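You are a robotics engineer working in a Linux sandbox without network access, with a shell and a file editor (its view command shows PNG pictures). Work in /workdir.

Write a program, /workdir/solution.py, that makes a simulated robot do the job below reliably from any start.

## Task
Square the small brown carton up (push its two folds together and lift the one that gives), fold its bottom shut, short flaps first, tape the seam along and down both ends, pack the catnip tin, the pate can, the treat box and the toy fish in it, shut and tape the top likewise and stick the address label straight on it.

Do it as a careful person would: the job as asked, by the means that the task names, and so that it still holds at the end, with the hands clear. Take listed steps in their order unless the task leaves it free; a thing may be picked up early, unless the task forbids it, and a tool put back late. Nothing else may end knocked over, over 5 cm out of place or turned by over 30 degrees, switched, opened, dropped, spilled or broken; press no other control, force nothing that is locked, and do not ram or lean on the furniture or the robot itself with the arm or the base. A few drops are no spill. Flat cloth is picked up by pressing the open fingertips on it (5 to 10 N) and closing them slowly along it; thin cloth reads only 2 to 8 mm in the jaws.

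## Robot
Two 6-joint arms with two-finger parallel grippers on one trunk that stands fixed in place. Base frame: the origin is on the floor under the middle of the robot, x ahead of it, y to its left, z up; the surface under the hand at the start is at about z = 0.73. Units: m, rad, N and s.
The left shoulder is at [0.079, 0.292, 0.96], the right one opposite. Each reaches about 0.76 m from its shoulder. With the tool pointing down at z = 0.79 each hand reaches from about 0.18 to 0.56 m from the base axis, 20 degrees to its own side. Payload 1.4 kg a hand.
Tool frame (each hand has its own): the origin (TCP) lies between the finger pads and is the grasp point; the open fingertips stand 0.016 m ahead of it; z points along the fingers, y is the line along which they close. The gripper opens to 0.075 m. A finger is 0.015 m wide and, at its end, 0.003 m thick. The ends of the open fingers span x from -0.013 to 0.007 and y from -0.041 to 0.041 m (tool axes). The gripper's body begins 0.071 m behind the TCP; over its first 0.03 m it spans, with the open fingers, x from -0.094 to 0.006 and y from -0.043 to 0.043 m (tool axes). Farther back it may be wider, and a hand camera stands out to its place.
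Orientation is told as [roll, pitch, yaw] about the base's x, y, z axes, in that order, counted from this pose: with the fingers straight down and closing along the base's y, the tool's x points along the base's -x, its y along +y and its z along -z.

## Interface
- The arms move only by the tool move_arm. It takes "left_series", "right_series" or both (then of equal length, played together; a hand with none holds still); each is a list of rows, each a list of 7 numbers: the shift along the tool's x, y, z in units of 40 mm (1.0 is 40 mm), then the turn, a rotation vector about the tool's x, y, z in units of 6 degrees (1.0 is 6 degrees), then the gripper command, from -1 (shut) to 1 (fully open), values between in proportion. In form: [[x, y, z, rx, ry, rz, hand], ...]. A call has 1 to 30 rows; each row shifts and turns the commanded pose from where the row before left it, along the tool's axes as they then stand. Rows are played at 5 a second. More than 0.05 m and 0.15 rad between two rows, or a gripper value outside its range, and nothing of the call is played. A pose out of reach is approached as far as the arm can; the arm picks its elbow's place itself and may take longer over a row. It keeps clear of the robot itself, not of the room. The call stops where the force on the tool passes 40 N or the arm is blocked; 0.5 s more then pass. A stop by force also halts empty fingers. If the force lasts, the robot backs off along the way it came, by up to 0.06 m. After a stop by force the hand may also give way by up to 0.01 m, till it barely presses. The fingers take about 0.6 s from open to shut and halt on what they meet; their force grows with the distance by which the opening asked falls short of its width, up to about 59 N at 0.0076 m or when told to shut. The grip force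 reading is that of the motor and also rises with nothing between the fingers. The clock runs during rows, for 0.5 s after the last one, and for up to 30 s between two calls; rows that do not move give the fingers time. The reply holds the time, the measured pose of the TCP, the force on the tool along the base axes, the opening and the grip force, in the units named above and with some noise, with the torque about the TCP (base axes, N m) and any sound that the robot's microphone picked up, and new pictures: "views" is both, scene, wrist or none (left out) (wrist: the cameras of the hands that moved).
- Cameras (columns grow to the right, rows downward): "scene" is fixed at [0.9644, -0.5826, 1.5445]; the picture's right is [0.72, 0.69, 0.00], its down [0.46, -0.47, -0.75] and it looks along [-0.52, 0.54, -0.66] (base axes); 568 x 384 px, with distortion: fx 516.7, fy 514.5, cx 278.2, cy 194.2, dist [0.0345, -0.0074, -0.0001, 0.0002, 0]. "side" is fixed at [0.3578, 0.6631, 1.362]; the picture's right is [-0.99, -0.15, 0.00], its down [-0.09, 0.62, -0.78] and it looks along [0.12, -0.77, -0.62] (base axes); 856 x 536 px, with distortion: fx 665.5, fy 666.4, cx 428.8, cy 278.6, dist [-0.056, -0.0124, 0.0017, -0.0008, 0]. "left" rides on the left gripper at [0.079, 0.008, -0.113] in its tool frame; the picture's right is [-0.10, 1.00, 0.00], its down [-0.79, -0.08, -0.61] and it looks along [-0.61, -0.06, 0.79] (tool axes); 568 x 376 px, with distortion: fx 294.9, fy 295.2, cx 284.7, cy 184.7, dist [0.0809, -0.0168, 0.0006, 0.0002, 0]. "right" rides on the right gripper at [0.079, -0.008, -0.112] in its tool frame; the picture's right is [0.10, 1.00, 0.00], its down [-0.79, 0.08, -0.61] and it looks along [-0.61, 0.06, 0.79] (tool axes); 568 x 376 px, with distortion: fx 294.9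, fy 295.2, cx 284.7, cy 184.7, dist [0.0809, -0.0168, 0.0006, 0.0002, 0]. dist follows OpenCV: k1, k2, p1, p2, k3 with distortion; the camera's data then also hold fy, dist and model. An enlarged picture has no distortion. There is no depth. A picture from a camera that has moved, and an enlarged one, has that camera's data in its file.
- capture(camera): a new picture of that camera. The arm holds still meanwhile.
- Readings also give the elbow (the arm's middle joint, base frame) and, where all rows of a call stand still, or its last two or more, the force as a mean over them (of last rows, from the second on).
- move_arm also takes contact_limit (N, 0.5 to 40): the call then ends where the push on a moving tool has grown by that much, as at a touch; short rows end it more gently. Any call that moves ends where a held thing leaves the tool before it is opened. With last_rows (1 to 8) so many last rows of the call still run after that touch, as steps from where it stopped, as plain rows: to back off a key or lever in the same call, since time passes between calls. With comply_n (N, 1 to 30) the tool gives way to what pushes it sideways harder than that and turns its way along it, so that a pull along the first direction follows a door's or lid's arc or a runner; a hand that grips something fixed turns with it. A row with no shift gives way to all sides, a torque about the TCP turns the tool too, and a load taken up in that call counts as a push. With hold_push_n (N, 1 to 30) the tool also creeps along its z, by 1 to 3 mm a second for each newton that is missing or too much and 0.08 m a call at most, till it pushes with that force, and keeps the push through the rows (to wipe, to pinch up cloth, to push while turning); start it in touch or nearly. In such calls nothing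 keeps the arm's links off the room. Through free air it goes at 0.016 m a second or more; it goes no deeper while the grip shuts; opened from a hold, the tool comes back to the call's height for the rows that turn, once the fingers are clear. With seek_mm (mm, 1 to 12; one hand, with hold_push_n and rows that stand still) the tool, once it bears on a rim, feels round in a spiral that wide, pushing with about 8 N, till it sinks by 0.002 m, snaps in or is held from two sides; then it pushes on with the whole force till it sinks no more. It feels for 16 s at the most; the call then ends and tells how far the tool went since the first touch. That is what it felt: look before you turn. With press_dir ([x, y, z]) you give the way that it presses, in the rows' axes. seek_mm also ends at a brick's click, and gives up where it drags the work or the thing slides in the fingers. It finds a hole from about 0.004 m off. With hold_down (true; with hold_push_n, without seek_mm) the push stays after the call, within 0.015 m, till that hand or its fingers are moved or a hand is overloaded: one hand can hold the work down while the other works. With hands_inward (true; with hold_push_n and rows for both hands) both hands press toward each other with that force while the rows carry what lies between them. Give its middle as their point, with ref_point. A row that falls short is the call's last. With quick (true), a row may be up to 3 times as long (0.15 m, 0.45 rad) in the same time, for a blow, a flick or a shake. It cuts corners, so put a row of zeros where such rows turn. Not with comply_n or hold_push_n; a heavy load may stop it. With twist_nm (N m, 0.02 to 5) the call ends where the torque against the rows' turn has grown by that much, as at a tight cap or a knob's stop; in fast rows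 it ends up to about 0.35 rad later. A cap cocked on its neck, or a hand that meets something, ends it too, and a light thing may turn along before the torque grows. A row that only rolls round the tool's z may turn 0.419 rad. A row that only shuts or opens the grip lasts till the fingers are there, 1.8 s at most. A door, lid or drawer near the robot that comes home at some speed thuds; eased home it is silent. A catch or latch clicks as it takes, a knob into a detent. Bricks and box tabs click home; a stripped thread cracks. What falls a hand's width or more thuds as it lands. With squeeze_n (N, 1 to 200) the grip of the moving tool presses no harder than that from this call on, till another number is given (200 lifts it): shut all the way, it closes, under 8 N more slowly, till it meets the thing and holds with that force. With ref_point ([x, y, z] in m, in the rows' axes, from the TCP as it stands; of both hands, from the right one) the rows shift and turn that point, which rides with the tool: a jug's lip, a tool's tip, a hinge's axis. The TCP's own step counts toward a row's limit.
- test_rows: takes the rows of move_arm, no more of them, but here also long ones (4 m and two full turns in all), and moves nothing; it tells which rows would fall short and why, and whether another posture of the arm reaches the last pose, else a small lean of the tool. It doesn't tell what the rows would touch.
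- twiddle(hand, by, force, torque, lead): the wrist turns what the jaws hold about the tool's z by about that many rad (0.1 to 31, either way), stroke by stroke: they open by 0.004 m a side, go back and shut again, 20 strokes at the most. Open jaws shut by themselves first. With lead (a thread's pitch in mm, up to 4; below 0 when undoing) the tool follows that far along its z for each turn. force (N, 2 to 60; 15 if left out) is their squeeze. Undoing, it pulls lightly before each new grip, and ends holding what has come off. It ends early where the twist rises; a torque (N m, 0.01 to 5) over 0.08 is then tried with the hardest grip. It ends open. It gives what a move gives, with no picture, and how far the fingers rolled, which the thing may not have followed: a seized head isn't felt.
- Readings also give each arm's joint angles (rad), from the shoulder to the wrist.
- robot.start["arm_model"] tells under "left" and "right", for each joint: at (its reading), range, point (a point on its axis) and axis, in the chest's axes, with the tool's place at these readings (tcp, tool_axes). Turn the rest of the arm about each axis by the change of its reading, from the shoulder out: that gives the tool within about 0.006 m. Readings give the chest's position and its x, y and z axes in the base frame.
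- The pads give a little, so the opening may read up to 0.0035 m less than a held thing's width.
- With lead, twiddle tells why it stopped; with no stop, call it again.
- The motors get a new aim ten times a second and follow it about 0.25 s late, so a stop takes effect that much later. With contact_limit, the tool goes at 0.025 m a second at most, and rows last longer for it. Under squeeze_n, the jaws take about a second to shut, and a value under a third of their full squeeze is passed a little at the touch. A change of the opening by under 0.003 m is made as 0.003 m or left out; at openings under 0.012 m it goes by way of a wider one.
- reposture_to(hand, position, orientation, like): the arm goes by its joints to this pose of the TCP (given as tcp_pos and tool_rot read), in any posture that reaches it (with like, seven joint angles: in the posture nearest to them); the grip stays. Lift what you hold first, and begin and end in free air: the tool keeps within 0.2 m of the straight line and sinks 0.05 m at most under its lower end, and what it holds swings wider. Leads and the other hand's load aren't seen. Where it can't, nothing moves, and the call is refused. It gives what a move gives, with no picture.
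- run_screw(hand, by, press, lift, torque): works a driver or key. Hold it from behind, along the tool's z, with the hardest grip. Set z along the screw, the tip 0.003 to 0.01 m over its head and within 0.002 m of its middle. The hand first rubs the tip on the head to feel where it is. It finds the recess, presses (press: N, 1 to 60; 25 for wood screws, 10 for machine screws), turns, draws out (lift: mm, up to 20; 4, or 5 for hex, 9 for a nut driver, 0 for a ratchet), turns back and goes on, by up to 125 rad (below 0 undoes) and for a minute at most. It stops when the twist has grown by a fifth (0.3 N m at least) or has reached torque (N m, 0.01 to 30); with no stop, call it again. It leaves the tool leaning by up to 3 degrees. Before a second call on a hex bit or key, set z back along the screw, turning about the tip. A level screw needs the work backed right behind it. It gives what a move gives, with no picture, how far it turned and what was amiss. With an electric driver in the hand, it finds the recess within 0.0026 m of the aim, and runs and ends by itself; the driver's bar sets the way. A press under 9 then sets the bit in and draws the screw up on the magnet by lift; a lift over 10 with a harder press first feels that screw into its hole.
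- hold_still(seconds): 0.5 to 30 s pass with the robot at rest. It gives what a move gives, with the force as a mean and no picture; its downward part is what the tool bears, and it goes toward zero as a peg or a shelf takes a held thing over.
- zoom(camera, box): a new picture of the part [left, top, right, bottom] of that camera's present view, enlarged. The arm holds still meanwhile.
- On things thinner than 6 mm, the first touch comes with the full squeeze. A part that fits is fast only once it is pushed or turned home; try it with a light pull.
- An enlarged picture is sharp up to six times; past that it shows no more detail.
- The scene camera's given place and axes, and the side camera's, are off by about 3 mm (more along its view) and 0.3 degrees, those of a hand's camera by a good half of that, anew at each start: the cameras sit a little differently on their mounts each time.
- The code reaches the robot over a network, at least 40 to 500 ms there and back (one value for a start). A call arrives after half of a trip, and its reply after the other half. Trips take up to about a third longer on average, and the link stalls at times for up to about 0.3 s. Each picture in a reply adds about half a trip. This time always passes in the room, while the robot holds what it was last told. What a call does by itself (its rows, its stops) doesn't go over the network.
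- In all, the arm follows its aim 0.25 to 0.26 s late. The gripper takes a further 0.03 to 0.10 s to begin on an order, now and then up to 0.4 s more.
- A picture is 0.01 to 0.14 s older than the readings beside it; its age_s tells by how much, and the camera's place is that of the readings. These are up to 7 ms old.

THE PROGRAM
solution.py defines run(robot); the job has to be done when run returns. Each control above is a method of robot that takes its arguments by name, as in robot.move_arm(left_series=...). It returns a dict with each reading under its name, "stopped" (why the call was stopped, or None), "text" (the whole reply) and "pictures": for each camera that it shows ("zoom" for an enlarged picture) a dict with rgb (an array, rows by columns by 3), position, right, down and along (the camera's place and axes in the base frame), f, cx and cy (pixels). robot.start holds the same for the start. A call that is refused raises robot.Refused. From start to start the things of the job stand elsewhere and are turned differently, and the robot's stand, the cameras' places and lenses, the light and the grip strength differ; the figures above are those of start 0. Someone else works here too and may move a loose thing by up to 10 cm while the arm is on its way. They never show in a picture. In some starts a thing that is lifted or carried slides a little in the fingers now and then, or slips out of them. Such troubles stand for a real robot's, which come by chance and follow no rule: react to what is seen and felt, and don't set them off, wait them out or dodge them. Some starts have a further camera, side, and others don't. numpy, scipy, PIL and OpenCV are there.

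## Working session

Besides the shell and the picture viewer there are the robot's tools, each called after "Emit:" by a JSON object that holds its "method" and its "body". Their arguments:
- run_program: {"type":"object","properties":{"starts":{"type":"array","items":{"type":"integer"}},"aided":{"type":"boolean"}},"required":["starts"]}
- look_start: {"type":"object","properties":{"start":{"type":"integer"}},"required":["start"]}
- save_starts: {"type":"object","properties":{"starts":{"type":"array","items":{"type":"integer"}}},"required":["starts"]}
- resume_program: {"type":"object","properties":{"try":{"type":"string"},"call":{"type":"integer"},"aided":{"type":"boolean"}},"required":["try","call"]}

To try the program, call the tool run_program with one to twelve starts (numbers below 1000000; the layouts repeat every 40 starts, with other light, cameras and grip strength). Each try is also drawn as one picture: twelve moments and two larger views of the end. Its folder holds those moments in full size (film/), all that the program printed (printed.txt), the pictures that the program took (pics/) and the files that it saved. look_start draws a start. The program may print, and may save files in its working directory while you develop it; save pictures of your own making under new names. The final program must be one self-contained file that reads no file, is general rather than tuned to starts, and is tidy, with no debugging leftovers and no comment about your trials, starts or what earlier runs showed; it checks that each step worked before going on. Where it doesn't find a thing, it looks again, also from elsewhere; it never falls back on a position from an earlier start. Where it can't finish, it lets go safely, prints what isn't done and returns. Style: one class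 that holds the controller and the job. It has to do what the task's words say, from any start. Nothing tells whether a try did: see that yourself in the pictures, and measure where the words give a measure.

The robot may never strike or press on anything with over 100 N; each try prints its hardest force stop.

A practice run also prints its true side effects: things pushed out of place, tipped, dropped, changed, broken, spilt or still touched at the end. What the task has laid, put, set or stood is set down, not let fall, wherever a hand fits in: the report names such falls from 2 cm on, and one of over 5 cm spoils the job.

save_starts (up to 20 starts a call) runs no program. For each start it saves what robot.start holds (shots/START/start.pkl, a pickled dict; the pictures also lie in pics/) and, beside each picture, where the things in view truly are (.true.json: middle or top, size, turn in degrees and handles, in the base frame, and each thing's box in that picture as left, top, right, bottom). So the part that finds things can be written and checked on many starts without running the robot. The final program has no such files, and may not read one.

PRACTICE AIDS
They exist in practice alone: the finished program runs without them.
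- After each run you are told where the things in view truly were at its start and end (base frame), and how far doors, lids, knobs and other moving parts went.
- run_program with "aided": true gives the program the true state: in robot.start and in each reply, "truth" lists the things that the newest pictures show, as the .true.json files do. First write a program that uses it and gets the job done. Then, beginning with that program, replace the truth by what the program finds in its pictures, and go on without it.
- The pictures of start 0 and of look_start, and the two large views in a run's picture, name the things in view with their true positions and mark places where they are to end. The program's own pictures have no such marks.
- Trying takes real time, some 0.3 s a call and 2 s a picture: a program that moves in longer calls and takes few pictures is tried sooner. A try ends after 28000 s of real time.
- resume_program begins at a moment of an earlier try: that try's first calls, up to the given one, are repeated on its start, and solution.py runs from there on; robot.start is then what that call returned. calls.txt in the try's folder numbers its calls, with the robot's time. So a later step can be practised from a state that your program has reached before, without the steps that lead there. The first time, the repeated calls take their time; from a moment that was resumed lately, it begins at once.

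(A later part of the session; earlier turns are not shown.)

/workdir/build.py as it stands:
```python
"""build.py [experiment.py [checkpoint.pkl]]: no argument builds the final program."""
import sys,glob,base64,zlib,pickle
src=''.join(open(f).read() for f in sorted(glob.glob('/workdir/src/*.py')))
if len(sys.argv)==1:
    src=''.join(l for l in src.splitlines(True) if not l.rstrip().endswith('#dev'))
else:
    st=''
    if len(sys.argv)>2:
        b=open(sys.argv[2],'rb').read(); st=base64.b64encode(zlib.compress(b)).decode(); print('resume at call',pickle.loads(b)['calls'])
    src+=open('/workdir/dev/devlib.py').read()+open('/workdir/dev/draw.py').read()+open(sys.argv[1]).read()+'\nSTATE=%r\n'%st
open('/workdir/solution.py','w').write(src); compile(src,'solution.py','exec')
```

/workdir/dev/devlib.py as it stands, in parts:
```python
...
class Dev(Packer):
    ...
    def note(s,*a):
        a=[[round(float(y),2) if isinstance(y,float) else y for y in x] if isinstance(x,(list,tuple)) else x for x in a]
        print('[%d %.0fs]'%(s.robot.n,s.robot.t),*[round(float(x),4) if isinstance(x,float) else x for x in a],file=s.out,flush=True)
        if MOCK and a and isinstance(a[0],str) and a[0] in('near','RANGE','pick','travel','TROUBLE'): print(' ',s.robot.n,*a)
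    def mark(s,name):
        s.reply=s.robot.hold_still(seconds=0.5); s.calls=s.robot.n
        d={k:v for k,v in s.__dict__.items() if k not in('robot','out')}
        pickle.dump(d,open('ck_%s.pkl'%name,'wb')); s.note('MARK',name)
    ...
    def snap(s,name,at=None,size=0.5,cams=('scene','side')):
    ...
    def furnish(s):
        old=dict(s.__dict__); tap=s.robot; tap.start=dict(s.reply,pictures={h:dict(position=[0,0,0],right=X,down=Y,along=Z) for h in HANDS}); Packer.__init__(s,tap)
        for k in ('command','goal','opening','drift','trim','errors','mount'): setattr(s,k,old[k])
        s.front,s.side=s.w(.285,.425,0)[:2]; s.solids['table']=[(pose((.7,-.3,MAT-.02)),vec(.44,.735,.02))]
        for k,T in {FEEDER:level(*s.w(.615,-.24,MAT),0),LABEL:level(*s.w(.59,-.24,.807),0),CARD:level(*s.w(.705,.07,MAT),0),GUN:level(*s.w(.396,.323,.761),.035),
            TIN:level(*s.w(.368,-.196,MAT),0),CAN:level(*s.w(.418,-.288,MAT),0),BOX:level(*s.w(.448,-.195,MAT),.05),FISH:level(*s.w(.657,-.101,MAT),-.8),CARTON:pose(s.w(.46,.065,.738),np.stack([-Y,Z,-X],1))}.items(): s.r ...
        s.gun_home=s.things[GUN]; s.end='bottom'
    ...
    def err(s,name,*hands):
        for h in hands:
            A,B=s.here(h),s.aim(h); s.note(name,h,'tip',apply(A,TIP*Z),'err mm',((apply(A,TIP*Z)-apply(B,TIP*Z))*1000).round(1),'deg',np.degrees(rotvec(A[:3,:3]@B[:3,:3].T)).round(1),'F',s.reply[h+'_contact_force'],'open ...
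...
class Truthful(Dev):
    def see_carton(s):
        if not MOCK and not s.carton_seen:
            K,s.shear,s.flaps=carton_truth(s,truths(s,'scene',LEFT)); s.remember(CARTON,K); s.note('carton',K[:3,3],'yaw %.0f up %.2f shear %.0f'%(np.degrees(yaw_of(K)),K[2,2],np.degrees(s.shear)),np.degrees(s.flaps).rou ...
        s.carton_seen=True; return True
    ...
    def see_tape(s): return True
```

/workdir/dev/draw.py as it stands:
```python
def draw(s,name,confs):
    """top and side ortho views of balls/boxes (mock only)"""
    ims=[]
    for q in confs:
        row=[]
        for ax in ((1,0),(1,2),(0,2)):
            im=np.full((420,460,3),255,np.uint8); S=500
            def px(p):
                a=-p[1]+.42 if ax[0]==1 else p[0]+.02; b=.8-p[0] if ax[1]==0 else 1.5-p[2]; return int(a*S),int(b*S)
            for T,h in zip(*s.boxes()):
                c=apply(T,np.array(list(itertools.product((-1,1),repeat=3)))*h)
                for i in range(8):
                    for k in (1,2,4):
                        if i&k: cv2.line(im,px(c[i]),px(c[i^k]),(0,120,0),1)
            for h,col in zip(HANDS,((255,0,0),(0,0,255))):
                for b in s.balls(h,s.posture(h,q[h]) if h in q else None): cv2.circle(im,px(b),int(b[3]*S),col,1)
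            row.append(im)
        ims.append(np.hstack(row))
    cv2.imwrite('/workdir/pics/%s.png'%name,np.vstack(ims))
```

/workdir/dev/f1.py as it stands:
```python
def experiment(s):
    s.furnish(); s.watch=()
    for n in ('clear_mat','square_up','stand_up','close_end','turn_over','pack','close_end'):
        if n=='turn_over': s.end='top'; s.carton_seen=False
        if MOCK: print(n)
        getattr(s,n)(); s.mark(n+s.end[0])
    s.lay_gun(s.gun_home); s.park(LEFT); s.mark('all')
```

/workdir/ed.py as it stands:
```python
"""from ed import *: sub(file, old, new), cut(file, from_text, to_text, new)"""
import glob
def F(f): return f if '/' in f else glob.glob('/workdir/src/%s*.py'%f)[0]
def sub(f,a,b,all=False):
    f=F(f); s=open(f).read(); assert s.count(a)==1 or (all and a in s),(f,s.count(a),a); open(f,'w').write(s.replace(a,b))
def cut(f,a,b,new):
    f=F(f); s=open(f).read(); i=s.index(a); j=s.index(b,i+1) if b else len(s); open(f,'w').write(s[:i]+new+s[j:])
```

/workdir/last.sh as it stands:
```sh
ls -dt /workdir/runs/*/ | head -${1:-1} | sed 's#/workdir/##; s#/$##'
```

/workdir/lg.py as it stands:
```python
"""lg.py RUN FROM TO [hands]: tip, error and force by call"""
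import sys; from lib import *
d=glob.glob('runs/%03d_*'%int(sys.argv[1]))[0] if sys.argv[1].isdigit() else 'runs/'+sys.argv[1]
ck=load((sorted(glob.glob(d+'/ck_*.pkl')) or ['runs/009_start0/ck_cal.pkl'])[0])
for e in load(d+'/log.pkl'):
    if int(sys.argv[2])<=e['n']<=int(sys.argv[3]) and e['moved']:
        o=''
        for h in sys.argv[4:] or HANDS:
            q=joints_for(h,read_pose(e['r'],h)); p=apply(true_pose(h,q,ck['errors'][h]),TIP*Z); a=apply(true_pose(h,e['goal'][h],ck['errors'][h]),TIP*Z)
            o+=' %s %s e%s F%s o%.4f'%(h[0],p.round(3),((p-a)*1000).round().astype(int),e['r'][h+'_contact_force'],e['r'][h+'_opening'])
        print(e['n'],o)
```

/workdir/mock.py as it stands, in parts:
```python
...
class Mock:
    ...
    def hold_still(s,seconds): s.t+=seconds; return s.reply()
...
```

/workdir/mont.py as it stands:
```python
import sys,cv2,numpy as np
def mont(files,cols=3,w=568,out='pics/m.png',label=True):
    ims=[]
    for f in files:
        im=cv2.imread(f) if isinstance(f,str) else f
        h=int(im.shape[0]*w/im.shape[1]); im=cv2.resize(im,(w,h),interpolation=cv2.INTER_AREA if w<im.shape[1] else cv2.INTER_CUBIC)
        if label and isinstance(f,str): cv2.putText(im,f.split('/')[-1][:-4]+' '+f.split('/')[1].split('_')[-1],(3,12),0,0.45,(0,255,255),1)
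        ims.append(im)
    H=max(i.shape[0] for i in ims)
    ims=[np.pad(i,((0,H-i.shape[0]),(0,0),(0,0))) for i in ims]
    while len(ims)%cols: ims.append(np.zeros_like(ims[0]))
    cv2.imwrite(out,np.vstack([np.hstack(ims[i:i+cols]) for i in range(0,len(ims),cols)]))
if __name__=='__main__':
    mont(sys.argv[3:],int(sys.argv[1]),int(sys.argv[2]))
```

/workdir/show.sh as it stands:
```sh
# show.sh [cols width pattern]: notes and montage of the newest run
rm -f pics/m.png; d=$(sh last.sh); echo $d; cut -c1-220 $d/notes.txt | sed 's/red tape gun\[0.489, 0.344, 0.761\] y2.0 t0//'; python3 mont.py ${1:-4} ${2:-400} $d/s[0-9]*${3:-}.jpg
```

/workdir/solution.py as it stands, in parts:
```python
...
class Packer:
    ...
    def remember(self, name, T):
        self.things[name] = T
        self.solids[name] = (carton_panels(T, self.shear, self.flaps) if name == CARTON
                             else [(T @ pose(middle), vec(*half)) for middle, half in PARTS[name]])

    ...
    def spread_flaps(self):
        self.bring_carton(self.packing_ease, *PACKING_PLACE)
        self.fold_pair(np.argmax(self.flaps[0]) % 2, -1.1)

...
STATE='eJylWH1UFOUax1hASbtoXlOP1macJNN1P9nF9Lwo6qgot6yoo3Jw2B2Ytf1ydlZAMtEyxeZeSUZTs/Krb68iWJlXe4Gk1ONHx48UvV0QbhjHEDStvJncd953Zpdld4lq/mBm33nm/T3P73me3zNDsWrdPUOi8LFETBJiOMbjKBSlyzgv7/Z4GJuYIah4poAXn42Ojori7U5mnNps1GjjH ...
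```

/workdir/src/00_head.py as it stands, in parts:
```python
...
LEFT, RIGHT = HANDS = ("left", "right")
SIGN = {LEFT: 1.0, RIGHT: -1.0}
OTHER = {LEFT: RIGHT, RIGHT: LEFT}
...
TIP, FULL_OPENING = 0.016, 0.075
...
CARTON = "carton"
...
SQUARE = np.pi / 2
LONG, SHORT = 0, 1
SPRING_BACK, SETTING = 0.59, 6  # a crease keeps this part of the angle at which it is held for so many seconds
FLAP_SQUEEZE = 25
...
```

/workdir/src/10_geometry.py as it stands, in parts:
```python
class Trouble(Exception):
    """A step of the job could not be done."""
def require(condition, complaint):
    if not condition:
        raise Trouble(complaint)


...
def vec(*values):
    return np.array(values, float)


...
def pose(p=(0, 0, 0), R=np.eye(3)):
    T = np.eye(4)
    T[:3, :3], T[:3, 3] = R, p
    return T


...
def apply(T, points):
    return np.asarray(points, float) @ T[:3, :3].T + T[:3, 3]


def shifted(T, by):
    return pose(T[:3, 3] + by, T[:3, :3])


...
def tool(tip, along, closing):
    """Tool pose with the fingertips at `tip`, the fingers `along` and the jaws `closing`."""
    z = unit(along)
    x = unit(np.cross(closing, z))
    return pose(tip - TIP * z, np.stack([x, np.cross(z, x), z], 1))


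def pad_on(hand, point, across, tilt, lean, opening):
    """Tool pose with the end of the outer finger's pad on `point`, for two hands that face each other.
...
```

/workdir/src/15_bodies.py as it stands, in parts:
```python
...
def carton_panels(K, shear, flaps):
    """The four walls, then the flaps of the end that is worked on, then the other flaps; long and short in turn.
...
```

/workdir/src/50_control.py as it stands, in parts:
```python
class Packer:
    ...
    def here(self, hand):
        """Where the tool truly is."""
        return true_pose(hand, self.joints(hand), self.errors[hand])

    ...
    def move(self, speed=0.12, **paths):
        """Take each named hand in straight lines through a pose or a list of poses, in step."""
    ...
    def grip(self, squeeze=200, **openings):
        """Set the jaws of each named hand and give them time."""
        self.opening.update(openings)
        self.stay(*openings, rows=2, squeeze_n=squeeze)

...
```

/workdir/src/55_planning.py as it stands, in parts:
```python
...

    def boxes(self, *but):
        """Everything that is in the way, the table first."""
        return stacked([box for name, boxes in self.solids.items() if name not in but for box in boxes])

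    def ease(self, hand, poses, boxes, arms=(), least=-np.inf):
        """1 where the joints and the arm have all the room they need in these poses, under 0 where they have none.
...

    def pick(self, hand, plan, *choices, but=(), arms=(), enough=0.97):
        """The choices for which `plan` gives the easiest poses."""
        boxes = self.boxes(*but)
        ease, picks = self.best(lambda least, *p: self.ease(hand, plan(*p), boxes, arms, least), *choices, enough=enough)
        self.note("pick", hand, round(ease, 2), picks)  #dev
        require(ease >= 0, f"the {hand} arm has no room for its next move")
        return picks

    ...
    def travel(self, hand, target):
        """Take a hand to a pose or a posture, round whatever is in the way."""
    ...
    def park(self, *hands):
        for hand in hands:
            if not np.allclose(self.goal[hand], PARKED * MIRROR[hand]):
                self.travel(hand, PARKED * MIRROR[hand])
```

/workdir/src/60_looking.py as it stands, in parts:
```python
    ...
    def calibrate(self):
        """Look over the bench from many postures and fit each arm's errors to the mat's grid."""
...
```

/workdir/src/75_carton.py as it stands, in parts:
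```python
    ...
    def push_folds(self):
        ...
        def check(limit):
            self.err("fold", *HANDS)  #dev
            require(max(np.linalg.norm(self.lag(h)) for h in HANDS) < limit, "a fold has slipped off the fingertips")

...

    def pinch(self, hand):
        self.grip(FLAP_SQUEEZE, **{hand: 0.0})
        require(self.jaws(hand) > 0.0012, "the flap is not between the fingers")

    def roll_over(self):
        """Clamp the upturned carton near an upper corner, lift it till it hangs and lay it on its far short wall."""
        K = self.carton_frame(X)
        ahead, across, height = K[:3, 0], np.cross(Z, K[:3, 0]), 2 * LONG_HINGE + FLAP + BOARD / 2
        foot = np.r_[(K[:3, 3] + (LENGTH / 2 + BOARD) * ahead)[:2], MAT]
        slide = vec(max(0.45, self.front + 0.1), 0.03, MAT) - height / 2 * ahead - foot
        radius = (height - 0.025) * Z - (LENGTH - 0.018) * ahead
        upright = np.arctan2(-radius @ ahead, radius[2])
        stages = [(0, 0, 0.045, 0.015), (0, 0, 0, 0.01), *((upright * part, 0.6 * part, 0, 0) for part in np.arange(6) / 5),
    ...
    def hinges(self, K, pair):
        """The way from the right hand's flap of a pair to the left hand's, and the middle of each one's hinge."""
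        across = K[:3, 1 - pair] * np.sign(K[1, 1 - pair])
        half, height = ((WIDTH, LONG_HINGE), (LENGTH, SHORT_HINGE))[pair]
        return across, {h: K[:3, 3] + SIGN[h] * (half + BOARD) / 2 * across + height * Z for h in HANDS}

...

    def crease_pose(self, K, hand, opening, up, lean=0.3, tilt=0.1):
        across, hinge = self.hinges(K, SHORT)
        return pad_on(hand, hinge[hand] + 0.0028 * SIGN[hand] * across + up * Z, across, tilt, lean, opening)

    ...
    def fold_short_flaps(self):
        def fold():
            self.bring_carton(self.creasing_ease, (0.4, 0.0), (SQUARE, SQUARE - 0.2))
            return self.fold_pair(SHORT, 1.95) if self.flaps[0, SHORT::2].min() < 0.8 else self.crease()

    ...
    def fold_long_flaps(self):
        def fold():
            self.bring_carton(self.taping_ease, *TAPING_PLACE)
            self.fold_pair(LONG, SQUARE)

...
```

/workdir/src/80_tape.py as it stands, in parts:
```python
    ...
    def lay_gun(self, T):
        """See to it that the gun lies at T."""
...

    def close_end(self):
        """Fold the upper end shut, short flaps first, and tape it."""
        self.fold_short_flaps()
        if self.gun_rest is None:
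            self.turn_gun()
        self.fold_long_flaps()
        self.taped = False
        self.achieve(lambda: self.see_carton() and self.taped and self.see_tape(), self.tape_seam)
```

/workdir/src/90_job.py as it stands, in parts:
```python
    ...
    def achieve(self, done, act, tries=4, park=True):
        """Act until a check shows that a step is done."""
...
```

```bash
cd /workdir && python3 mont.py 3 520 runs/055_start0/s*fold*.jpg && python3 lg.py 055 174 179 right; python3 lg.py 055 266 270 right; cat dev/e17.py | head -30; grep -n "def fold_pair" -A32 dev/steps.py
```

```text
174  r [ 0.411 -0.075  0.939] e[12  9 17] F[0.8, 1.2, 4.4] o0.0192
175  r [ 0.411 -0.075  0.937] e[13  9 19] F[-1.0, -1.7, 7.2] o0.0192
176  r [ 0.412 -0.075  0.937] e[13  9 20] F[-0.3, -0.8, 7.8] o0.0192
177  r [ 0.412 -0.075  0.937] e[14  9 20] F[-0.5, -1.7, 6.8] o0.0192
178  r [ 0.413 -0.075  0.936] e[14  8 20] F[-0.2, -1.2, 6.6] o0.0192
179  r [ 0.413 -0.074  0.937] e[14  9 20] F[-1.1, -1.2, 8.0] o0.0192
266  r [0.41  0.017 0.972] e[-1 -5 10] F[4.7, -4.1, 4.8] o0.0564
267  r [0.411 0.022 0.969] e[ 0  1 16] F[4.0, -3.6, 6.6] o0.0466
268  r [0.414 0.021 0.958] e[ 1  1 13] F[0.5, -4.9, 7.8] o0.0377
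269  r [0.415 0.021 0.96 ] e[ 1  3 23] F[-0.4, -3.6, 12.6] o0.0307
270  r [0.415 0.022 0.96 ] e[ 1  4 23] F[0.9, -4.5, 10.6] o0.0310
def experiment(s):
    s.watch=('',); D=np.radians
    K,th=s.carton_truth()
    if MOCK: K=pose(s.w(.412,.042,.858),K[:3,:3]); th=1.57
    u=unit(K[:3,0]*[1,1,0]); u=u*np.sign(u[1]); c=K[:3,3]; o=.05; s.opening={h:o for h in HANDS}
    def at(h,a,gap=.002,r=.058,t=.45):
        n=SIGN[h]*u; a=np.radians(a); z=unit(-n*np.sin(t)-Z*np.cos(t)+.25*X)
        return tool(c+n*.107+.047*Z+r*(Z*np.cos(a)-n*np.sin(a))+gap*(n*np.cos(a)+Z*np.sin(a)),z,u)@pose((.002,-SIGN[h]*o/2,0))
    def tell(n): s.robot.capture(camera='scene'); s.robot.capture(camera='side'); s.tell(n); s.note([s.reply[h+'_contact_force'] for h in HANDS],[((s.here(h)-s.aim(h))[:3,3]*1000).round() for h in HANDS])
    s.swing(**{h:shifted(at(h,0,.02),.035*Z) for h in HANDS}); s.move(**{h:at(h,0,.012) for h in HANDS}); s.settle(*HANDS)
    for a in (15,30,45,60,75,90,105):
        s.move(.04,**{h:at(h,a) for h in HANDS}); tell('in %d'%a)
        if a in(30,60,105): s.snap('in',c+.05*Z,.5,('scene',))
    s.mark('in')
    s.move(.06,**{h:[at(h,a) for a in np.linspace(90,-5,6)] for h in HANDS}); tell('out')
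80:def fold_pair(s,c,u,half,end,r0,F,hold=5):
81-    s.opening={h:.06 for h in HANDS}; O={}
82-    def jaws(a): return np.interp(a,(35,75),(.06,.02))
83-    def at(h,a,gap=.002,p=None):
84-        t,lean=p or O[h]; n=SIGN[h]*u; o=jaws(a); t=t*np.interp(a,(30,75),(.6,1)); r=np.interp(a,(20,70),(r0,.042)); a=np.radians(a); z=unit(-n*np.sin(t)-Z*np.cos(t)+lean*np.cross(u,Z))
85-        return tool(c+n*half+r*(Z*np.cos(a)-n*np.sin(a))+gap*(n*np.cos(a)+Z*np.sin(a)),z,u)@pose((.002,-SIGN[h]*o/2,0))
86-    for h in HANDS: O[h]=s.pick(h,lambda *p:[shifted(at(h,0,.012,p),.035*Z),at(h,end,0,p)],(.75,.85,.95),(.1,.3,-.1,.5,.7),but=('carton',))
87-    for h in HANDS: s.travel(h,shifted(at(h,0,.012),.035*Z))
88-    s.move(**{h:at(h,0,.008) for h in HANDS})
89-    def now(h):
90-        p=apply(s.here(h),(-.002,SIGN[h]*s.opening[h]/2,TIP))-c-SIGN[h]*u*half; a,b=-p@u*SIGN[h],p[2]
91-        return np.degrees(np.arctan2(a,b)),np.hypot(a,b)
92-    A={h:0 for h in HANDS}
93-    for i in range(14):
94-        to={h:min(A[h]+20,min(A.values())+32,end) for h in HANDS}
95-        s.push={h:(-F*np.interp(A[h],(0,10,40,90),(.7,1,1,.7))*(SIGN[h]*u*np.cos(np.radians(A[h]))+Z*np.sin(np.radians(A[h]))),vec(0,SIGN[h]*jaws(to[h])/2,TIP)) for h in HANDS}; s.opening={h:jaws(to[h]) for h in HANDS}
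96-        s.move(.05,**{h:at(h,to[h]) for h in HANDS}); A={h:now(h)[0]+2 for h in HANDS}; s.note(np.array([now(h) for h in HANDS]).ravel())
97-        if min(A.values())>end-13 and min(to.values())==end: break
98-    else: raise Trouble('flap jammed')
99-    s.robot.hold_still(seconds=hold); s.snap('fp',c,.4,('scene',)); s.err('',*HANDS); s.push={h:None for h in HANDS}
100-    s.move(.06,**{h:[at(h,70),at(h,40),shifted(at(h,10,.02),.02*Z)] for h in HANDS})
101-def gun_truth(s):
102-    s.robot.capture(camera='scene'); t=s.robot.truth['red tape gun']; return pose(s.w(*t['handles'][0]),rot(np.radians(t['yaw'])*Z))
103-def take_gun(s,T,flip):
104-    s.G=pose((.04 if flip else .028,0,-.009),DOWN@rot(flip*np.pi*Z)); s.opening[LEFT]=.05; s.solids['gun']=gun_boxes(T)
105-    s.travel(LEFT,shifted(T@s.G,.08*Z)); del s.solids['gun']; s.move(left=shifted(T@s.G,.004*Z)); s.settle(LEFT); s.move(left=T@s.G); s.grip(left=0)
106-    s.G=inverse(T)@s.here(LEFT); s.G[1,3]=0; s.G[:3,:3]=tool(Z,s.G[:3,2]*[1,0,1],Y*(1-2*flip))[:3,:3]
107-    s.load[LEFT]=(4*Z,apply(inverse(s.G),GUN_BALANCE)); s.move(.06,left=shifted(T@s.G,.03*Z)); s.held[LEFT]=placed(inverse(s.G),GUN_BALLS)
108-def put_gun(s,T):
109-    s.move(left=shifted(T@s.G,.03*Z)); s.held[LEFT]=np.zeros((0,4)); s.move(.04,left=shifted(T@s.G,-.002*Z)); s.load[LEFT]=None; s.send({LEFT:[s.goal[LEFT]]})
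110-    s.grip(left=.05); s.move(left=shifted(T@s.G,.09*Z))
111-def gun_pose(C,d,a,h,tau):
112-    gx=-(Z*np.cos(tau)+d*np.sin(tau)); gy=-(d*np.cos(tau)-Z*np.sin(tau)); R=np.stack([gx,gy,np.cross(gx,gy)],1)
```

View /workdir/pics/m.png

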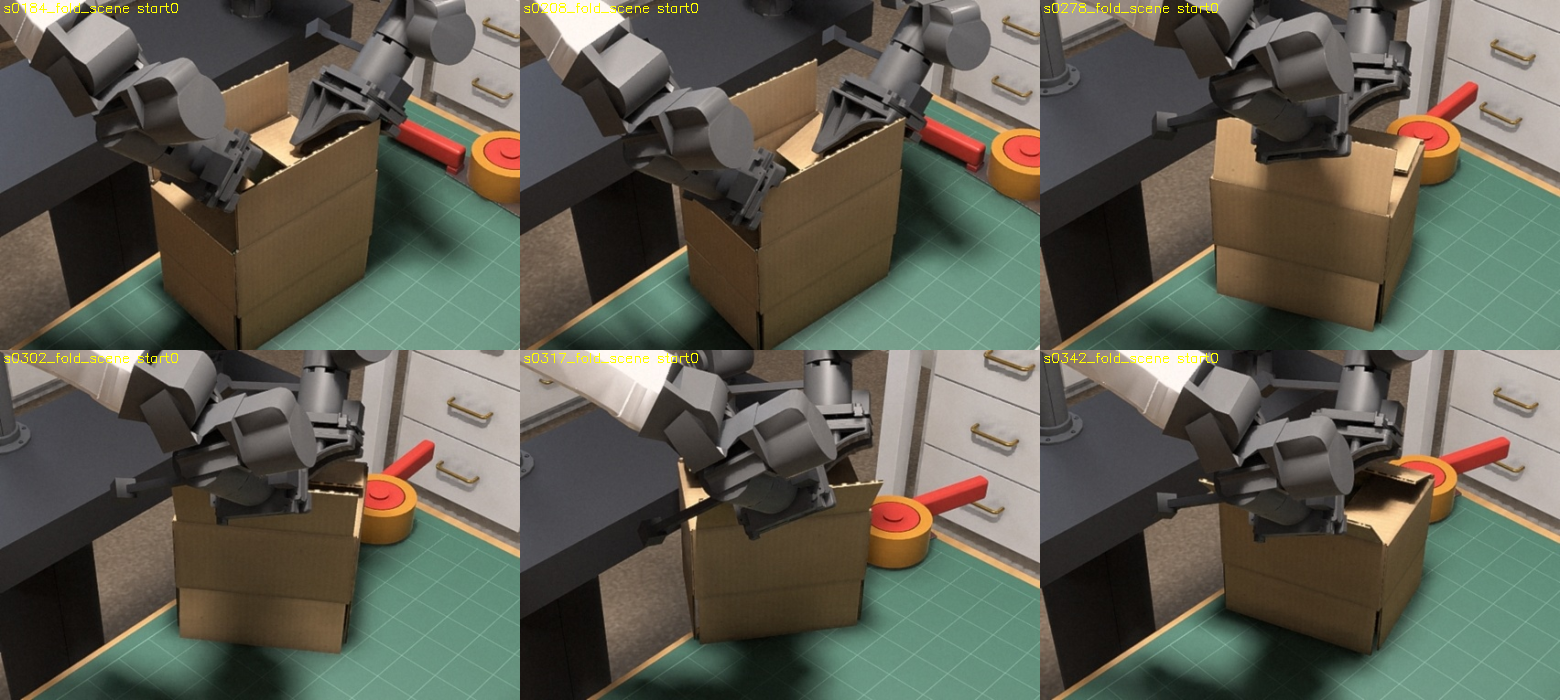

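```bash
cd /workdir
python3 - <<'E'
from ed import *
cut('75','    def fold_pair','    def crease_pose','''    def flap_of(self, hand, pair):
        across = SIGN[hand] * self.hinges(self.things[CARTON], pair)[0]
        return max((pair, pair + 2), key=lambda index: self.solids[CARTON][index][0][:3, 3] @ across)

    def pinch_flap(self, hand, index, angles):
        """Pinch an upper flap at the first of these angles, and give the tool's poses for all of them."""
        flaps = [carton_panels(self.things[CARTON], self.shear, np.full((2, 4), angle))[4 + index][0] for angle in angles]

        def plan(skew):
            way = [flap @ tool(0.005 * Z, SIGN[hand] * skew * X - Z, SIGN[hand] * Y) for flap in flaps]
            return [way[0] @ pose(-0.055 * Z)] + way

        self.opening[hand] = 0.06
        above, *way = plan(*self.pick(hand, plan, (0.15, 0.35, -0.1, 0.6, -0.35, 0.85), but=(CARTON,), enough=0.6))
        self.travel(hand, above)
        self.move(**{hand: way[0]})
        return way

    def spread_pair(self, pair):
        """Bend two opposite flaps outward and hold them till their creases have set."""
        ways = {h: self.pinch_flap(h, self.flap_of(h, pair), (-0.25, -0.55, -0.85, -1.1)) for h in HANDS}
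        self.pinch(*HANDS)
        self.flaps[0, pair::2] = -0.55
        self.move(0.06, **{h: way[1:] for h, way in ways.items()})
        self.robot.hold_still(seconds=SETTING)
        self.snap("spread", self.things[CARTON][:3, 3] + .05 * Z, .6, ("scene",)); self.err("spread", *HANDS)  #dev
        self.move(0.08, **{h: way[2:0:-1] for h, way in ways.items()})
        self.grip(left=0.036, right=0.036)
        self.move(**{h: way[1] @ pose(-0.055 * Z) for h, way in ways.items()})
        self.remember(CARTON, self.things[CARTON])

    def fold_pair(self, pair):
        """Fold two opposite flaps in, each with the outer finger of open jaws, and hold them till their creases have set.

        The carton is held by the second flap while the first is folded, and then by the first.
        """
        across, hinge = self.hinges(self.things[CARTON], pair)
        angle = {h: self.flaps[0, self.flap_of(h, pair)] for h in HANDS}
        end, tilts = ((SQUARE, (0.75, 0.85, 0.95)), (1.7, (0.35, 0.45)))[pair]

        def jaws(a):
            return np.interp(a, (0.95, 1.5), (0.06, 0.02))

        def normal(hand, a):
            return SIGN[hand] * across * np.cos(a) + Z * np.sin(a)

        def at(hand, a, tilt, lean, gap=0.002):
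            point = hinge[hand] + 0.046 * normal(hand, a + SQUARE) + gap * normal(hand, a)
            return pad_on(hand, point, across, np.interp(a, (-0.6, 0, 0.5, 1.3), (0.7, 0.35, 0.35, tilt)), lean, jaws(a))

        def above(hand, a, *style):
            return shifted(at(hand, a, *style, 0.015), 0.04 * normal(hand, min(a, 0) + SQUARE))

        def fold(hand):
            self.move(0.08, **{hand: at(hand, angle[hand], *style[hand], 0.006)})
            for _ in range(12):
                aim = min(angle[hand] + 0.35, end)
                self.opening[hand] = jaws(aim)
                pad = vec(-0.002, SIGN[hand] * jaws(aim) / 2, TIP)
                self.push[hand] = -np.interp(angle[hand], (0, 0.7), (2.5, 5)) * normal(hand, angle[hand]), pad
                self.move(0.05, **{hand: at(hand, aim, *style[hand])})
                arm = apply(self.here(hand), pad) - hinge[hand]
                angle[hand] = np.arctan2(-arm @ normal(hand, 0), arm[2]) + 0.035
                self.note("fold", hand, np.degrees([aim, angle[hand]]).round(), round(1000 * np.linalg.norm(arm)))  #dev
                if aim == end and angle[hand] > end - 0.23:
                    return
            raise Trouble("a flap does not give")

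        self.opening = {h: 0.04 for h in HANDS}
        style = {h: self.pick(h, lambda *p: [above(h, angle[h], *p), at(h, end, *p, 0.012)], tilts, (0.15, 0.25, 0.35, 0, 0.55, 0.7),
                              but=(CARTON,), also=self.solids[CARTON][4:8:2] * (pair == SHORT), enough=0.6) for h in HANDS}
        second, first = sorted(HANDS, key=angle.get)
        self.opening = {h: jaws(angle[h]) for h in HANDS}
        self.travel(first, above(first, angle[first], *style[first]))
        if angle[second] < 0.3:
            self.pinch_flap(second, self.flap_of(second, pair), [angle[second]])
            self.pinch(second)
        else:
            self.travel(second, above(second, angle[second], *style[second]))
        fold(first)
        self.snap("fold1", self.things[CARTON][:3, 3] + .05 * Z, .6, ("scene",))  #dev
        self.grip(**{second: jaws(angle[second])})
        fold(second)
        self.robot.hold_still(seconds=SETTING)
        self.snap("fold2", self.things[CARTON][:3, 3] + .05 * Z, .6, ("scene",))  #dev
        self.push.clear()
        self.opening = {h: 0.05 for h in HANDS}
        self.move(0.06, **{h: [at(h, 1.15, *style[h]), at(h, 0.7, *style[h]), above(h, 0.4, *style[h])] for h in HANDS})
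        self.shear, self.flaps[0, pair::2] = SQUARE, SPRING_BACK * (end - 0.1)
        self.remember(CARTON, self.things[CARTON])

''')
sub('75','''    def pinch_flap(self, hand, index, angles):
        """Pinch an upper flap at the first''','''    def straddle_flap(self, hand, index, angles):
        """Bring the open jaws round an upper flap at the first''')
sub('75','self.pinch_flap(','self.straddle_flap(',True)
cut('75','    def pinch(self','    def roll_over','''    def pinch(self, *hands):
        self.grip(FLAP_SQUEEZE, **{h: 0.0 for h in hands})
        require(min(map(self.jaws, hands)) > 0.0012, "the flap is not between the fingers")

''')
sub('75','self.fold_pair(SHORT, 1.95) if self.flaps[0, SHORT::2].min() < 0.8','self.fold_pair(SHORT) if self.flaps[0, SHORT::2].min() < 0.75')
sub('75','self.fold_pair(LONG, SQUARE)','self.fold_pair(LONG)')
sub('70','self.fold_pair(np.argmax(self.flaps[0]) % 2, -1.1)','self.spread_pair(np.argmax(self.flaps[0]) % 2)')
sub('55','''    def boxes(self, *but):''','''    def boxes(self, *but, also=()):''')
sub('55','if name not in but for box in boxes])','if name not in but for box in boxes] + list(also))')
sub('55','but=(), arms=(), enough=0.97):','but=(), also=(), enough=0.97):')
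sub('55','boxes = self.boxes(*but)','boxes = self.boxes(*but, also=also)')
sub('55','self.ease(hand, plan(*p), boxes, arms, least)','self.ease(hand, plan(*p), boxes, least=least)')
sub('75','''            self.err("fold", *HANDS)  #dev
''','')
cut('80','    def close_end',None,'''    def tape_end(self):
        self.taped = False
        self.achieve(lambda: self.see_carton() and self.taped and self.see_tape(), self.tape_seam)
''')
open('/workdir/dev/f1.py','w').write('''STEPS='clear_mat square_up stand_up fold_short_flaps turn_gun fold_long_flaps tape_end turn_over pack fold_short_flaps fold_long_flaps tape_end'.split()
def experiment(s):
    if not hasattr(s,'gun_home'): s.furnish(); s.step=0
    s.watch=(); s.step=getattr(s,'step',3)
    while s.step<len(STEPS):
        n=STEPS[s.step]
        if n=='turn_over': s.end='top'; s.carton_seen=False
        if MOCK: print(n)
        getattr(s,n)(); s.step+=1; s.mark('%d'%s.step)
    s.lay_gun(s.gun_home); s.park(LEFT); s.mark('all')
''')
E
python3 build.py dev/f1.py runs/055_start0/ck_stand_upb.pkl && python3 mock.py | cut -c1-150
```

```text
resume at call 166
fold_short_flaps
  166 pick place 1 [0.409 0.   ] 1.5707963267948966 now 1
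  166 pick left 0.93 [0.35, 0.15]
  166 pick right 0.87 [0.35, 0.35]
  167 pick left 1 [0.35]
  189 pick place 1 [0.409 0.   ] 1.5707963267948966 now 1
  189 pick left 1 [0.3, 0.1]
  189 pick right 1 [0.3, 0.1]
turn_gun
  202 pick left 0.7 [0.08, -1.5]
fold_long_flaps
  213 pick place 0.82 [0.409 0.04 ] 0.4 now -4.56
  213 pick shift 1 [1, 0.6, 'right', 6, 1]
  221 pick left 1 [0.75, 0.15]
  221 pick right 1 [0.75, 0.35]
  222 pick left 0.79 [0.15]
  241 near {'arms': -2}
tape_end
  245 pick place 0.82 [0.409 0.04 ] 0.4 now 0.82
  251 pick tape 0.82 [0.06, 0, 1.1, 0.95] [0, -0.06, 1.3, 0.95]
turn_over
  294 pick left 1 [0.75, 0.6, 0.5]
  294 pick right 1 [0.75, 0, 0.7]
  304 pick tip up 1 [0.6, 1.35, 0.45, 1] left
pack
  317 pick place 0.82 [ 0.409 -0.04 ] -0.9 now -4.14
  317 pick shift 1 [1, 0.3, 'left', 6, 1]
  324 pick left 1 [0.85]
  326 pick right 1 [-0.35]
  338 pick place 0.82 [ 0.409 -0.04 ] -0.9 now 0.82
  338 pick left 1 [-0.35]
  340 pick right 0.95 [0.85]
  351 pick place 0.82 [ 0.409 -0.04 ] -0.9 now 0.82
  356 pick way [0.01, 0.65, 0.86, 0.76, 0.66, 0.63, 0.62, 0.62, 0.61, 0.61, 0.61]
  366 pick place 0.82 [ 0.409 -0.04 ] -0.9 now 0.82
  371 pick way [-0.76, -0.02, 0.71, 0.86, 0.9, 0.73, 0.64, 0.62, 0.62, 0.61, 0.61, 0.61]
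  381 pick place 0.82 [ 0.409 -0.04 ] -0.9 now 0.82
  387 pick way [0.01, 0.26, 0.48, 0.73, 0.81, 1, 1, 1, 1, 1, 1]
  397 pick place 0.82 [ 0.409 -0.04 ] -0.9 now 0.82
  403 pick way [-0.04, 0.21, 0.66, 0.79, 0.84, 1, 1, 1, 1, 1, 1]
fold_short_flaps
  414 pick place 1 [0.409 0.   ] 1.5707963267948966 now 1
  414 pick shift 1 [1, 0, 'right', 6, 1]
  421 pick left 1 [0.35, 0.15]
  421 pick right 1 [0.35, 0.15]
  422 pick left 1 [0.15]
  448 pick place 1 [0.409 0.   ] 1.5707963267948966 now 1
  448 pick left 1 [0.3, 0.1]
  448 pick right 1 [0.3, 0.1]
fold_long_flaps
  461 pick place 0.82 [0.409 0.04 ] 0.4 now -4.86
  461 pick shift 1 [1, 1, 'right', 6, 1]
  467 travel right room -0.0029051941579505795
  469 pick left 1 [0.75, 0.15]
  469 pick right 1 [0.75, 0.25]
  470 pick left 1 [0.15]
  493 near {'arms': -5}
tape_end
  497 pick place 0.82 [0.409 0.04 ] 0.4 now 0.82
  504 pick tape 0.82 [0.06, 0, 1.1, 0.95] [0, -0.06, 1.3, 0.95]
mock ok 393 calls 899 s
```

```bash
cd /workdir && python3 - <<'E'
from ed import *
sub('75','''        self.opening = {h: 0.05 for h in HANDS}
        self.move(0.06, **{h: [at(h, 1.15, *style[h]), at(h, 0.7, *style[h]), above(h, 0.4, *style[h])] for h in HANDS})
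''','''        self.move(0.06, **{h: at(h, 1.15, *style[h]) for h in HANDS})
        self.opening = {h: 0.045 for h in HANDS}
        self.move(0.06, **{h: [at(h, 0.7, *style[h]), above(h, 0.4, *style[h])] for h in HANDS})
''')
E
python3 build.py dev/f1.py runs/055_start0/ck_stand_upb.pkl && python3 mock.py | grep -E "near|RANGE|mock"
```

```text
resume at call 166
  243 near {'arms': -1}
  497 near {'arms': -4}
mock ok 397 calls 902 s
```

Emit:
{"method": "resume_program", "body": {"try": "055_start0", "call": 166, "aided": true}}

```text
start 0: the program ran to its end; ended at 269 s after 8 calls; force stops 0; side effects: none; picture: runs/056_start0/film.png
truly, at the start (base frame, m): small brown carton middle [0.46, 0.14, 0.734], turned -90.0 degrees; catnip tin middle [0.368, -0.196, 0.75], turned 91.0 degrees; small brown carton inside top [0.415, 0.14, 0.81], turned -90.0 degrees; pate can middle [0.418, -0.288, 0.747], turned -147.0 degrees; treat box middle [0.448, -0.195, 0.748], turned -87.0 degrees; toy fish middle [0.657, -0.101, 0.743], turned -46.0 degrees; address label middle [0.59, -0.24, 0.807], turned -90.0 degrees; small brown carton left bottom flap middle [0.375, 0.17, 0.74], turned to 0.0 degrees (shut 90.0, open 0.0); small brown carton front bottom flap middle [0.371, 0.14, 0.734], turned to 0.0 degrees (shut 90.0, open 0.0); small brown carton left wall middle [0.46, 0.17, 0.74], turned to 2.0 degrees (shut 90.0, open 0.0); small brown carton back bottom flap middle [0.371, -0.01, 0.743], turned to 0.0 degrees (shut 90.0, open 0.0); small brown carton left top flap middle [0.545, 0.17, 0.74], turned to 0.0 degrees (shut 90.0, open 0.0); small brown carton front top flap middle [0.549, 0.14, 0.734], turned to 0.0 degrees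 (shut 90.0, open 0.0); small brown carton back wall middle [0.46, -0.01, 0.743], turned to 178.0 degrees (shut 90.0, open 0.0); small brown carton right bottom flap middle [0.375, -0.04, 0.736], turned to -0.0 degrees (shut 90.0, open 0.0); red tape gun middle [0.489, 0.344, 0.761], turned 2.0 degrees
truly, at the end (base frame, m): small brown carton middle [0.466, 0.111, 0.734], turned -95.0 degrees; catnip tin middle [0.327, -0.458, 0.748], turned 89.0 degrees; small brown carton inside top [0.422, 0.115, 0.81], turned -95.0 degrees; pate can middle [0.42, -0.461, 0.745], turned -147.0 degrees; treat box middle [0.328, -0.369, 0.746], turned -87.0 degrees; toy fish middle [0.621, -0.131, 0.743], turned -38.0 degrees; address label middle [0.59, -0.24, 0.807], turned -90.0 degrees; small brown carton back wall middle [0.453, -0.038, 0.743], turned to 178.0 degrees (shut 90.0, open 0.0); small brown carton back bottom flap middle [0.365, -0.03, 0.743], turned to 0.0 degrees (shut 90.0, open 0.0); small brown carton right wall middle [0.451, -0.068, 0.736], turned to 2.0 degrees (shut 90.0, open 0.0); small brown carton left wall middle [0.469, 0.141, 0.74], turned to 2.0 degrees (shut 90.0, open 0.0); small brown carton back top flap middle [0.542, -0.046, 0.743], turned to 0.0 degrees (shut 90.0, open 0.0); small brown carton front bottom flap middle [0.378, 0.119, 0.734], turned to 0.0 degrees (shut 90.0, open 0.0); small brown carton right bottom flap middle [0.366, -0.061, 0.736], turned to -0.0 degrees (shut 90.0, open 0.0); small brown carton front top flap middle [0.555, 0.103, 0.734], turned to 0.0 degrees (shut 90.0, open 0.0); small brown carton left bottom flap middle [0.384, 0.149, 0.74], turned to 0.0 degrees (shut 90.0, open 0.0)
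truly, parts that move: small brown carton left bottom flap turns from 90 (shut) to 0 (open) degrees: 0 at the start, 0 to 0 on the way, 0 at the end; small brown carton front bottom flap turns from 90 (shut) to 0 (open) degrees: 0 at the start, 0 to 0 on the way, 0 at the end; small brown carton left wall turns from 90 (shut) to 0 (open) degrees: 2 at the start, 2 to 2 on the way, 2 at the end; small brown carton back bottom flap turns from 90 (shut) to 0 (open) degrees: 0 at the start, 0 to 0 on the way, 0 at the end; small brown carton left top flap turns from 90 (shut) to 0 (open) degrees: 0 at the start, 0 to 0 on the way, 0 at the end; small brown carton front top flap turns from 90 (shut) to 0 (open) degrees: 0 at the start, 0 to 0 on the way, 0 at the end; small brown carton back wall turns from 90 (shut) to 0 (open) degrees: 178 at the start, 178 to 178 on the way, 178 at the end; small brown carton right bottom flap turns from 90 (shut) to 0 (open) degrees: -0 at the start, -0 to -0 on the way, -0 at the end
```

```bash
cd /workdir && sh show.sh 4 400
```

```text
runs/056_start0
[166 0s] pick place 1 [0.409 0.   ] 1.5708 now 1
[166 0s] pick left 0.93 [0.35, 0.15]
[166 0s] pick right 0.87 [0.35, 0.35]
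[167 259s] pick left 1 [0.35]
[170 268s] TROUBLE the flap is not between the fingers require < pinch < fold_pair < fold < achieve
[171 268s] SNAP trouble bb=0 bt=0 bw=178 fb=0 ft=0 lb=0 lw=2 rb=-0 rw=2
[171 268s] FAIL line 1721, in troubled < line 1658, in achieve < line 1492, in fold_short_flaps < line 1823, in experiment < line 1750, in run < line 109, in require < line 1241, in pinch < line 1436, in fold_pair < line
[171 268s] end left tip [0.459 0.173 0.921] err mm [ 31.2  94.  -26.9] deg [ 1.5  4.2 12.8] F [0.6, 0.2, 1.6] open 0.0
[171 268s] end right tip [0.448 0.028 0.833] err mm [  56.8  146.  -167.1] deg [-16.1  -5.4  32.6] F [-4.0, -4.4, -1.0] open 0.06
[174 268s] SNAP end bb=0 bt=0 bw=178 fb=0 ft=0 lb=0 lw=2 rb=-0 rw=2
```

```bash
cd /workdir; python3 build.py dev/f1.py runs/009_start0/ck_cal.pkl
```

```text
resume at call 39
```

Emit:
{"method": "resume_program", "body": {"try": "009_start0", "call": 39, "aided": true}}

```text
start 0: the program ran to its end; ended at 303 s after 147 calls; force stops 0; side effects: kitten carton left bottom is still touched; kitten carton right bottom is still touched; picture: runs/057_start0/film.png
truly, at the start (base frame, m): small brown carton middle [0.46, 0.14, 0.734], turned -90.0 degrees; catnip tin middle [0.368, -0.196, 0.75], turned 91.0 degrees; small brown carton inside top [0.415, 0.14, 0.81], turned -90.0 degrees; pate can middle [0.418, -0.288, 0.747], turned -147.0 degrees; treat box middle [0.448, -0.195, 0.748], turned -87.0 degrees; toy fish middle [0.657, -0.101, 0.743], turned -46.0 degrees; address label middle [0.59, -0.24, 0.807], turned -90.0 degrees; small brown carton left bottom flap middle [0.375, 0.17, 0.74], turned to 0.0 degrees (shut 90.0, open 0.0); small brown carton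 front bottom flap middle [0.371, 0.14, 0.734], turned to 0.0 degrees (shut 90.0, open 0.0); small brown carton left wall middle [0.46, 0.17, 0.74], turned to 2.0 degrees (shut 90.0, open 0.0); small brown carton back bottom flap middle [0.371, -0.01, 0.743], turned to 0.0 degrees (shut 90.0, open 0.0); small brown carton left top flap middle [0.545, 0.17, 0.74], turned to 0.0 degrees (shut 90.0, open 0.0); small brown carton front top flap middle [0.549, 0.14, 0.734], turned to 0.0 degrees (shut 90.0, open 0.0); small brown carton back wall middle [0.46, -0.01, 0.743], turned to 178.0 degrees (shut 90.0, open 0.0); small brown carton right bottom flap middle [0.375, -0.04, 0.736], turned to -0.0 degrees (shut 90.0, open 0.0); red tape gun middle [0.489, 0.344, 0.761], turned 2.0 degrees
truly, at the end (base frame, m): small brown carton middle [0.355, 0.029, 0.858], turned -101.0 degrees; catnip tin middle [0.326, -0.455, 0.748], turned 88.0 degrees; pate can middle [0.42, -0.461, 0.745], turned -148.0 degrees; treat box middle [0.329, -0.367, 0.746], turned -89.0 degrees; toy fish middle [0.325, -0.569, 0.741], turned -103.0 degrees; address label middle [0.59, -0.24, 0.807], turned -90.0 degrees; small brown carton left bottom flap middle [0.446, 0.104, 0.943], turned to 4.8 degrees (shut 90.0, open 0.0); small brown carton right bottom flap middle [0.413, -0.087, 0.939], turned to 27.9 degrees (shut 90.0, open 0.0); small brown carton right wall middle [0.407, -0.103, 0.858], turned to 79.4 degrees (shut 90.0, open 0.0); small brown carton left wall middle [0.447, 0.107, 0.858], turned to 79.4 degrees (shut 90.0, open 0.0); small brown carton back bottom flap middle [0.501, -0.026, 0.947], turned to -2.9 degrees (shut 90.0, open 0.0); small brown carton front bottom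 flap middle [0.355, 0.029, 0.947], turned to 0.1 degrees (shut 90.0, open 0.0); small brown carton back wall middle [0.499, -0.026, 0.858], turned to 100.6 degrees (shut 90.0, open 0.0); small brown carton right top flap middle [0.407, -0.103, 0.774], turned to 0.0 degrees (shut 90.0, open 0.0); small brown carton left top flap middle [0.447, 0.106, 0.774], turned to 1.1 degrees (shut 90.0, open 0.0); small brown carton back top flap middle [0.498, -0.026, 0.77], turned to 1.4 degrees (shut 90.0, open 0.0)
truly, parts that move: small brown carton left bottom flap turns from 90 (shut) to 0 (open) degrees: 0 at the start, 0 to 4.8 on the way, 4.8 at the end; small brown carton front bottom flap turns from 90 (shut) to 0 (open) degrees: 0 at the start, 0 to 0.1 on the way, 0.1 at the end; small brown carton left wall turns from 90 (shut) to 0 (open) degrees: 2 at the start, 2 to 135 on the way, 79.4 at the end; small brown carton back bottom flap turns from 90 (shut) to 0 (open) degrees: 0 at the start, -17.1 to 8.4 on the way, -2.9 at the end; small brown carton left top flap turns from 90 (shut) to 0 (open) degrees: 0 at the start, 0 to 1.1 on the way, 1.1 at the end; small brown carton front top flap turns from 90 (shut) to 0 (open) degrees: 0 at the start, 0 to 1.4 on the way, 1.4 at the end; small brown carton back wall turns from 90 (shut) to 0 (open) degrees: 178 at the start, 45 to 178 on the way, 100.6 at the end; small brown carton right bottom flap turns from 90 (shut) to 0 (open) degrees: -0 at the start, -0 to 28.6 on the way, 27.9 at the end
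```

```bash
cd /workdir; sh show.sh 4 400 | awk '/MARK 3/{f=1} f||/TROUBLE|FAIL/'
```

```text
[70 118s] TROUBLE the treat box is not where it was require < pick_up < set_aside < achieve
[165 274s] MARK 3
[165 274s] pick place 1 [0.409 0.   ] 1.5708 now 1
[165 274s] pick left 0.92 [0.35, 0.15]
[165 274s] pick right 0.89 [0.35, 0.35]
[166 280s] pick left 1 [0.35]
[171 293s] fold right [20. 19.] 51
[172 294s] fold right [39. 32.] 54
[173 294s] fold right [52. 41.] 54
[174 296s] fold right [61. 48.] 52
[175 297s] fold right [68. 53.] 54
[176 298s] fold right [73. 55.] 56
[177 299s] fold right [75. 55.] 57
[178 300s] fold right [75. 55.] 57
[179 301s] fold right [75. 55.] 57
[180 301s] fold right [75. 55.] 57
[181 302s] fold right [75. 55.] 57
[182 303s] fold right [75. 55.] 57
[182 303s] TROUBLE a flap does not give fold < fold_pair < fold < achieve
[183 303s] SNAP trouble bb=-3 bw=101 fb=0 lb=5 lt=1 lw=79 rb=28 rt=0 rw=79
[183 303s] FAIL line 1721, in troubled < line 1658, in achieve < line 1492, in fold_short_flaps < line 1823, in experiment < line 1750, in run < line 1426, in fold < line 1439, in fold_pair < line 1490, in fold < line 16
[183 303s] end left tip [0.438 0.095 0.946] err mm [ 7.7 17.9 -2.2] deg [ 3.4 -1.5  1.6] F [1.0, 3.9, 1.1] open 0.0029
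[183 303s] end right tip [ 0.409 -0.075  0.943] err mm [12.2 -1.8 19.8] deg [ 0.6 -2.1 -0.6] F [-2.8, -3.7, 15.5] open 0.036
[186 303s] SNAP end bb=-3 bt=1 bw=101 fb=0 lb=5 lt=1 lw=79 rb=28 rt=0 rw=79
```

```bash
cd /workdir && python3 - <<'E'
from ed import *
cut('75','''        def jaws(a):
            return np.interp(a, (0.95''','''        def normal(hand''','')
sub('75','(0.7, 0.35, 0.35, tilt)), lean, jaws(a))','(0.7, 0.35, 0.35, tilt)), lean, self.opening[hand])')
cut('75','        def fold(hand):','        second, first = sorted','''        def fold(hand):
            self.move(0.08, **{hand: at(hand, angle[hand], *style[hand], 0.006)})
            held = apply(self.here(OTHER[hand]), TIP * Z)
            for _ in range(12):
                aim, force = min(angle[hand] + 0.35, end), np.interp(angle[hand], (0, 0.7), (2.5, 5)) * normal(hand, angle[hand] + 0.2)
                self.opening[hand] = np.interp(angle[hand], (0.9, 1.25), (0.06, narrow))
                pad = vec(-0.002, SIGN[hand] * self.opening[hand] / 2, TIP)
                self.push = {hand: (-force, pad), OTHER[hand]: (force @ across * across - 6 * Z * (hand == second), TIP * Z)}
                self.move(0.05, **{hand: at(hand, aim, *style[hand]), OTHER[hand]: self.aim(OTHER[hand])})
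                slid = (apply(self.here(OTHER[hand]), TIP * Z) - held) @ across * across
                for point in (held, *hinge.values()):
                    point += slid
                arm = apply(self.here(hand), pad) - hinge[hand]
                angle[hand] = np.arctan2(-arm @ normal(hand, 0), arm[2]) + 0.035
                self.note("fold", hand, np.degrees([aim, angle[hand]]).round(), round(1000 * np.linalg.norm(arm)), round(1000 * slid @ across))  #dev
                if aim == end and angle[hand] > end - 0.23:
                    return
            raise Trouble("a flap does not give")

        self.opening = {h: narrow for h in HANDS}
        style = {h: self.pick(h, lambda *p: [above(h, angle[h], *p), at(h, end, *p, 0.012)], tilts, (0.15, 0.25, 0.35, 0, 0.55, 0.7),
                              but=(CARTON,), also=self.solids[CARTON][4:8:2] * (pair == SHORT), enough=0.6) for h in HANDS}
''')
sub('75','end, tilts = ((SQUARE, (0.75, 0.85, 0.95)), (1.7, (0.35, 0.45)))[pair]','end, narrow, tilts = ((SQUARE, 0.02, (0.75, 0.85, 0.95)), (1.7, 0.05, (0.35, 0.45)))[pair]')
sub('75','self.opening = {h: jaws(angle[h]) for h in HANDS}','self.opening = {h: 0.06 for h in HANDS}')
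sub('75','''        self.grip(**{second: jaws(angle[second])})
''','''        del self.push[second]
        self.grip(**{second: 0.06})
''')
sub('/workdir/dev/f1.py',"    if not hasattr(s,'gun_home'): s.furnish()","    if not STATE: s.calibrate()\n    if not hasattr(s,'gun_home'): s.furnish()")
E
python3 build.py dev/f1.py runs/009_start0/ck_cal.pkl && python3 mock.py | grep -E "near|RANGE|mock|Error|TROUBLE"; python3 build.py dev/f1.py
```

```text
resume at call 39
mock ok 491 calls 1081 s
```

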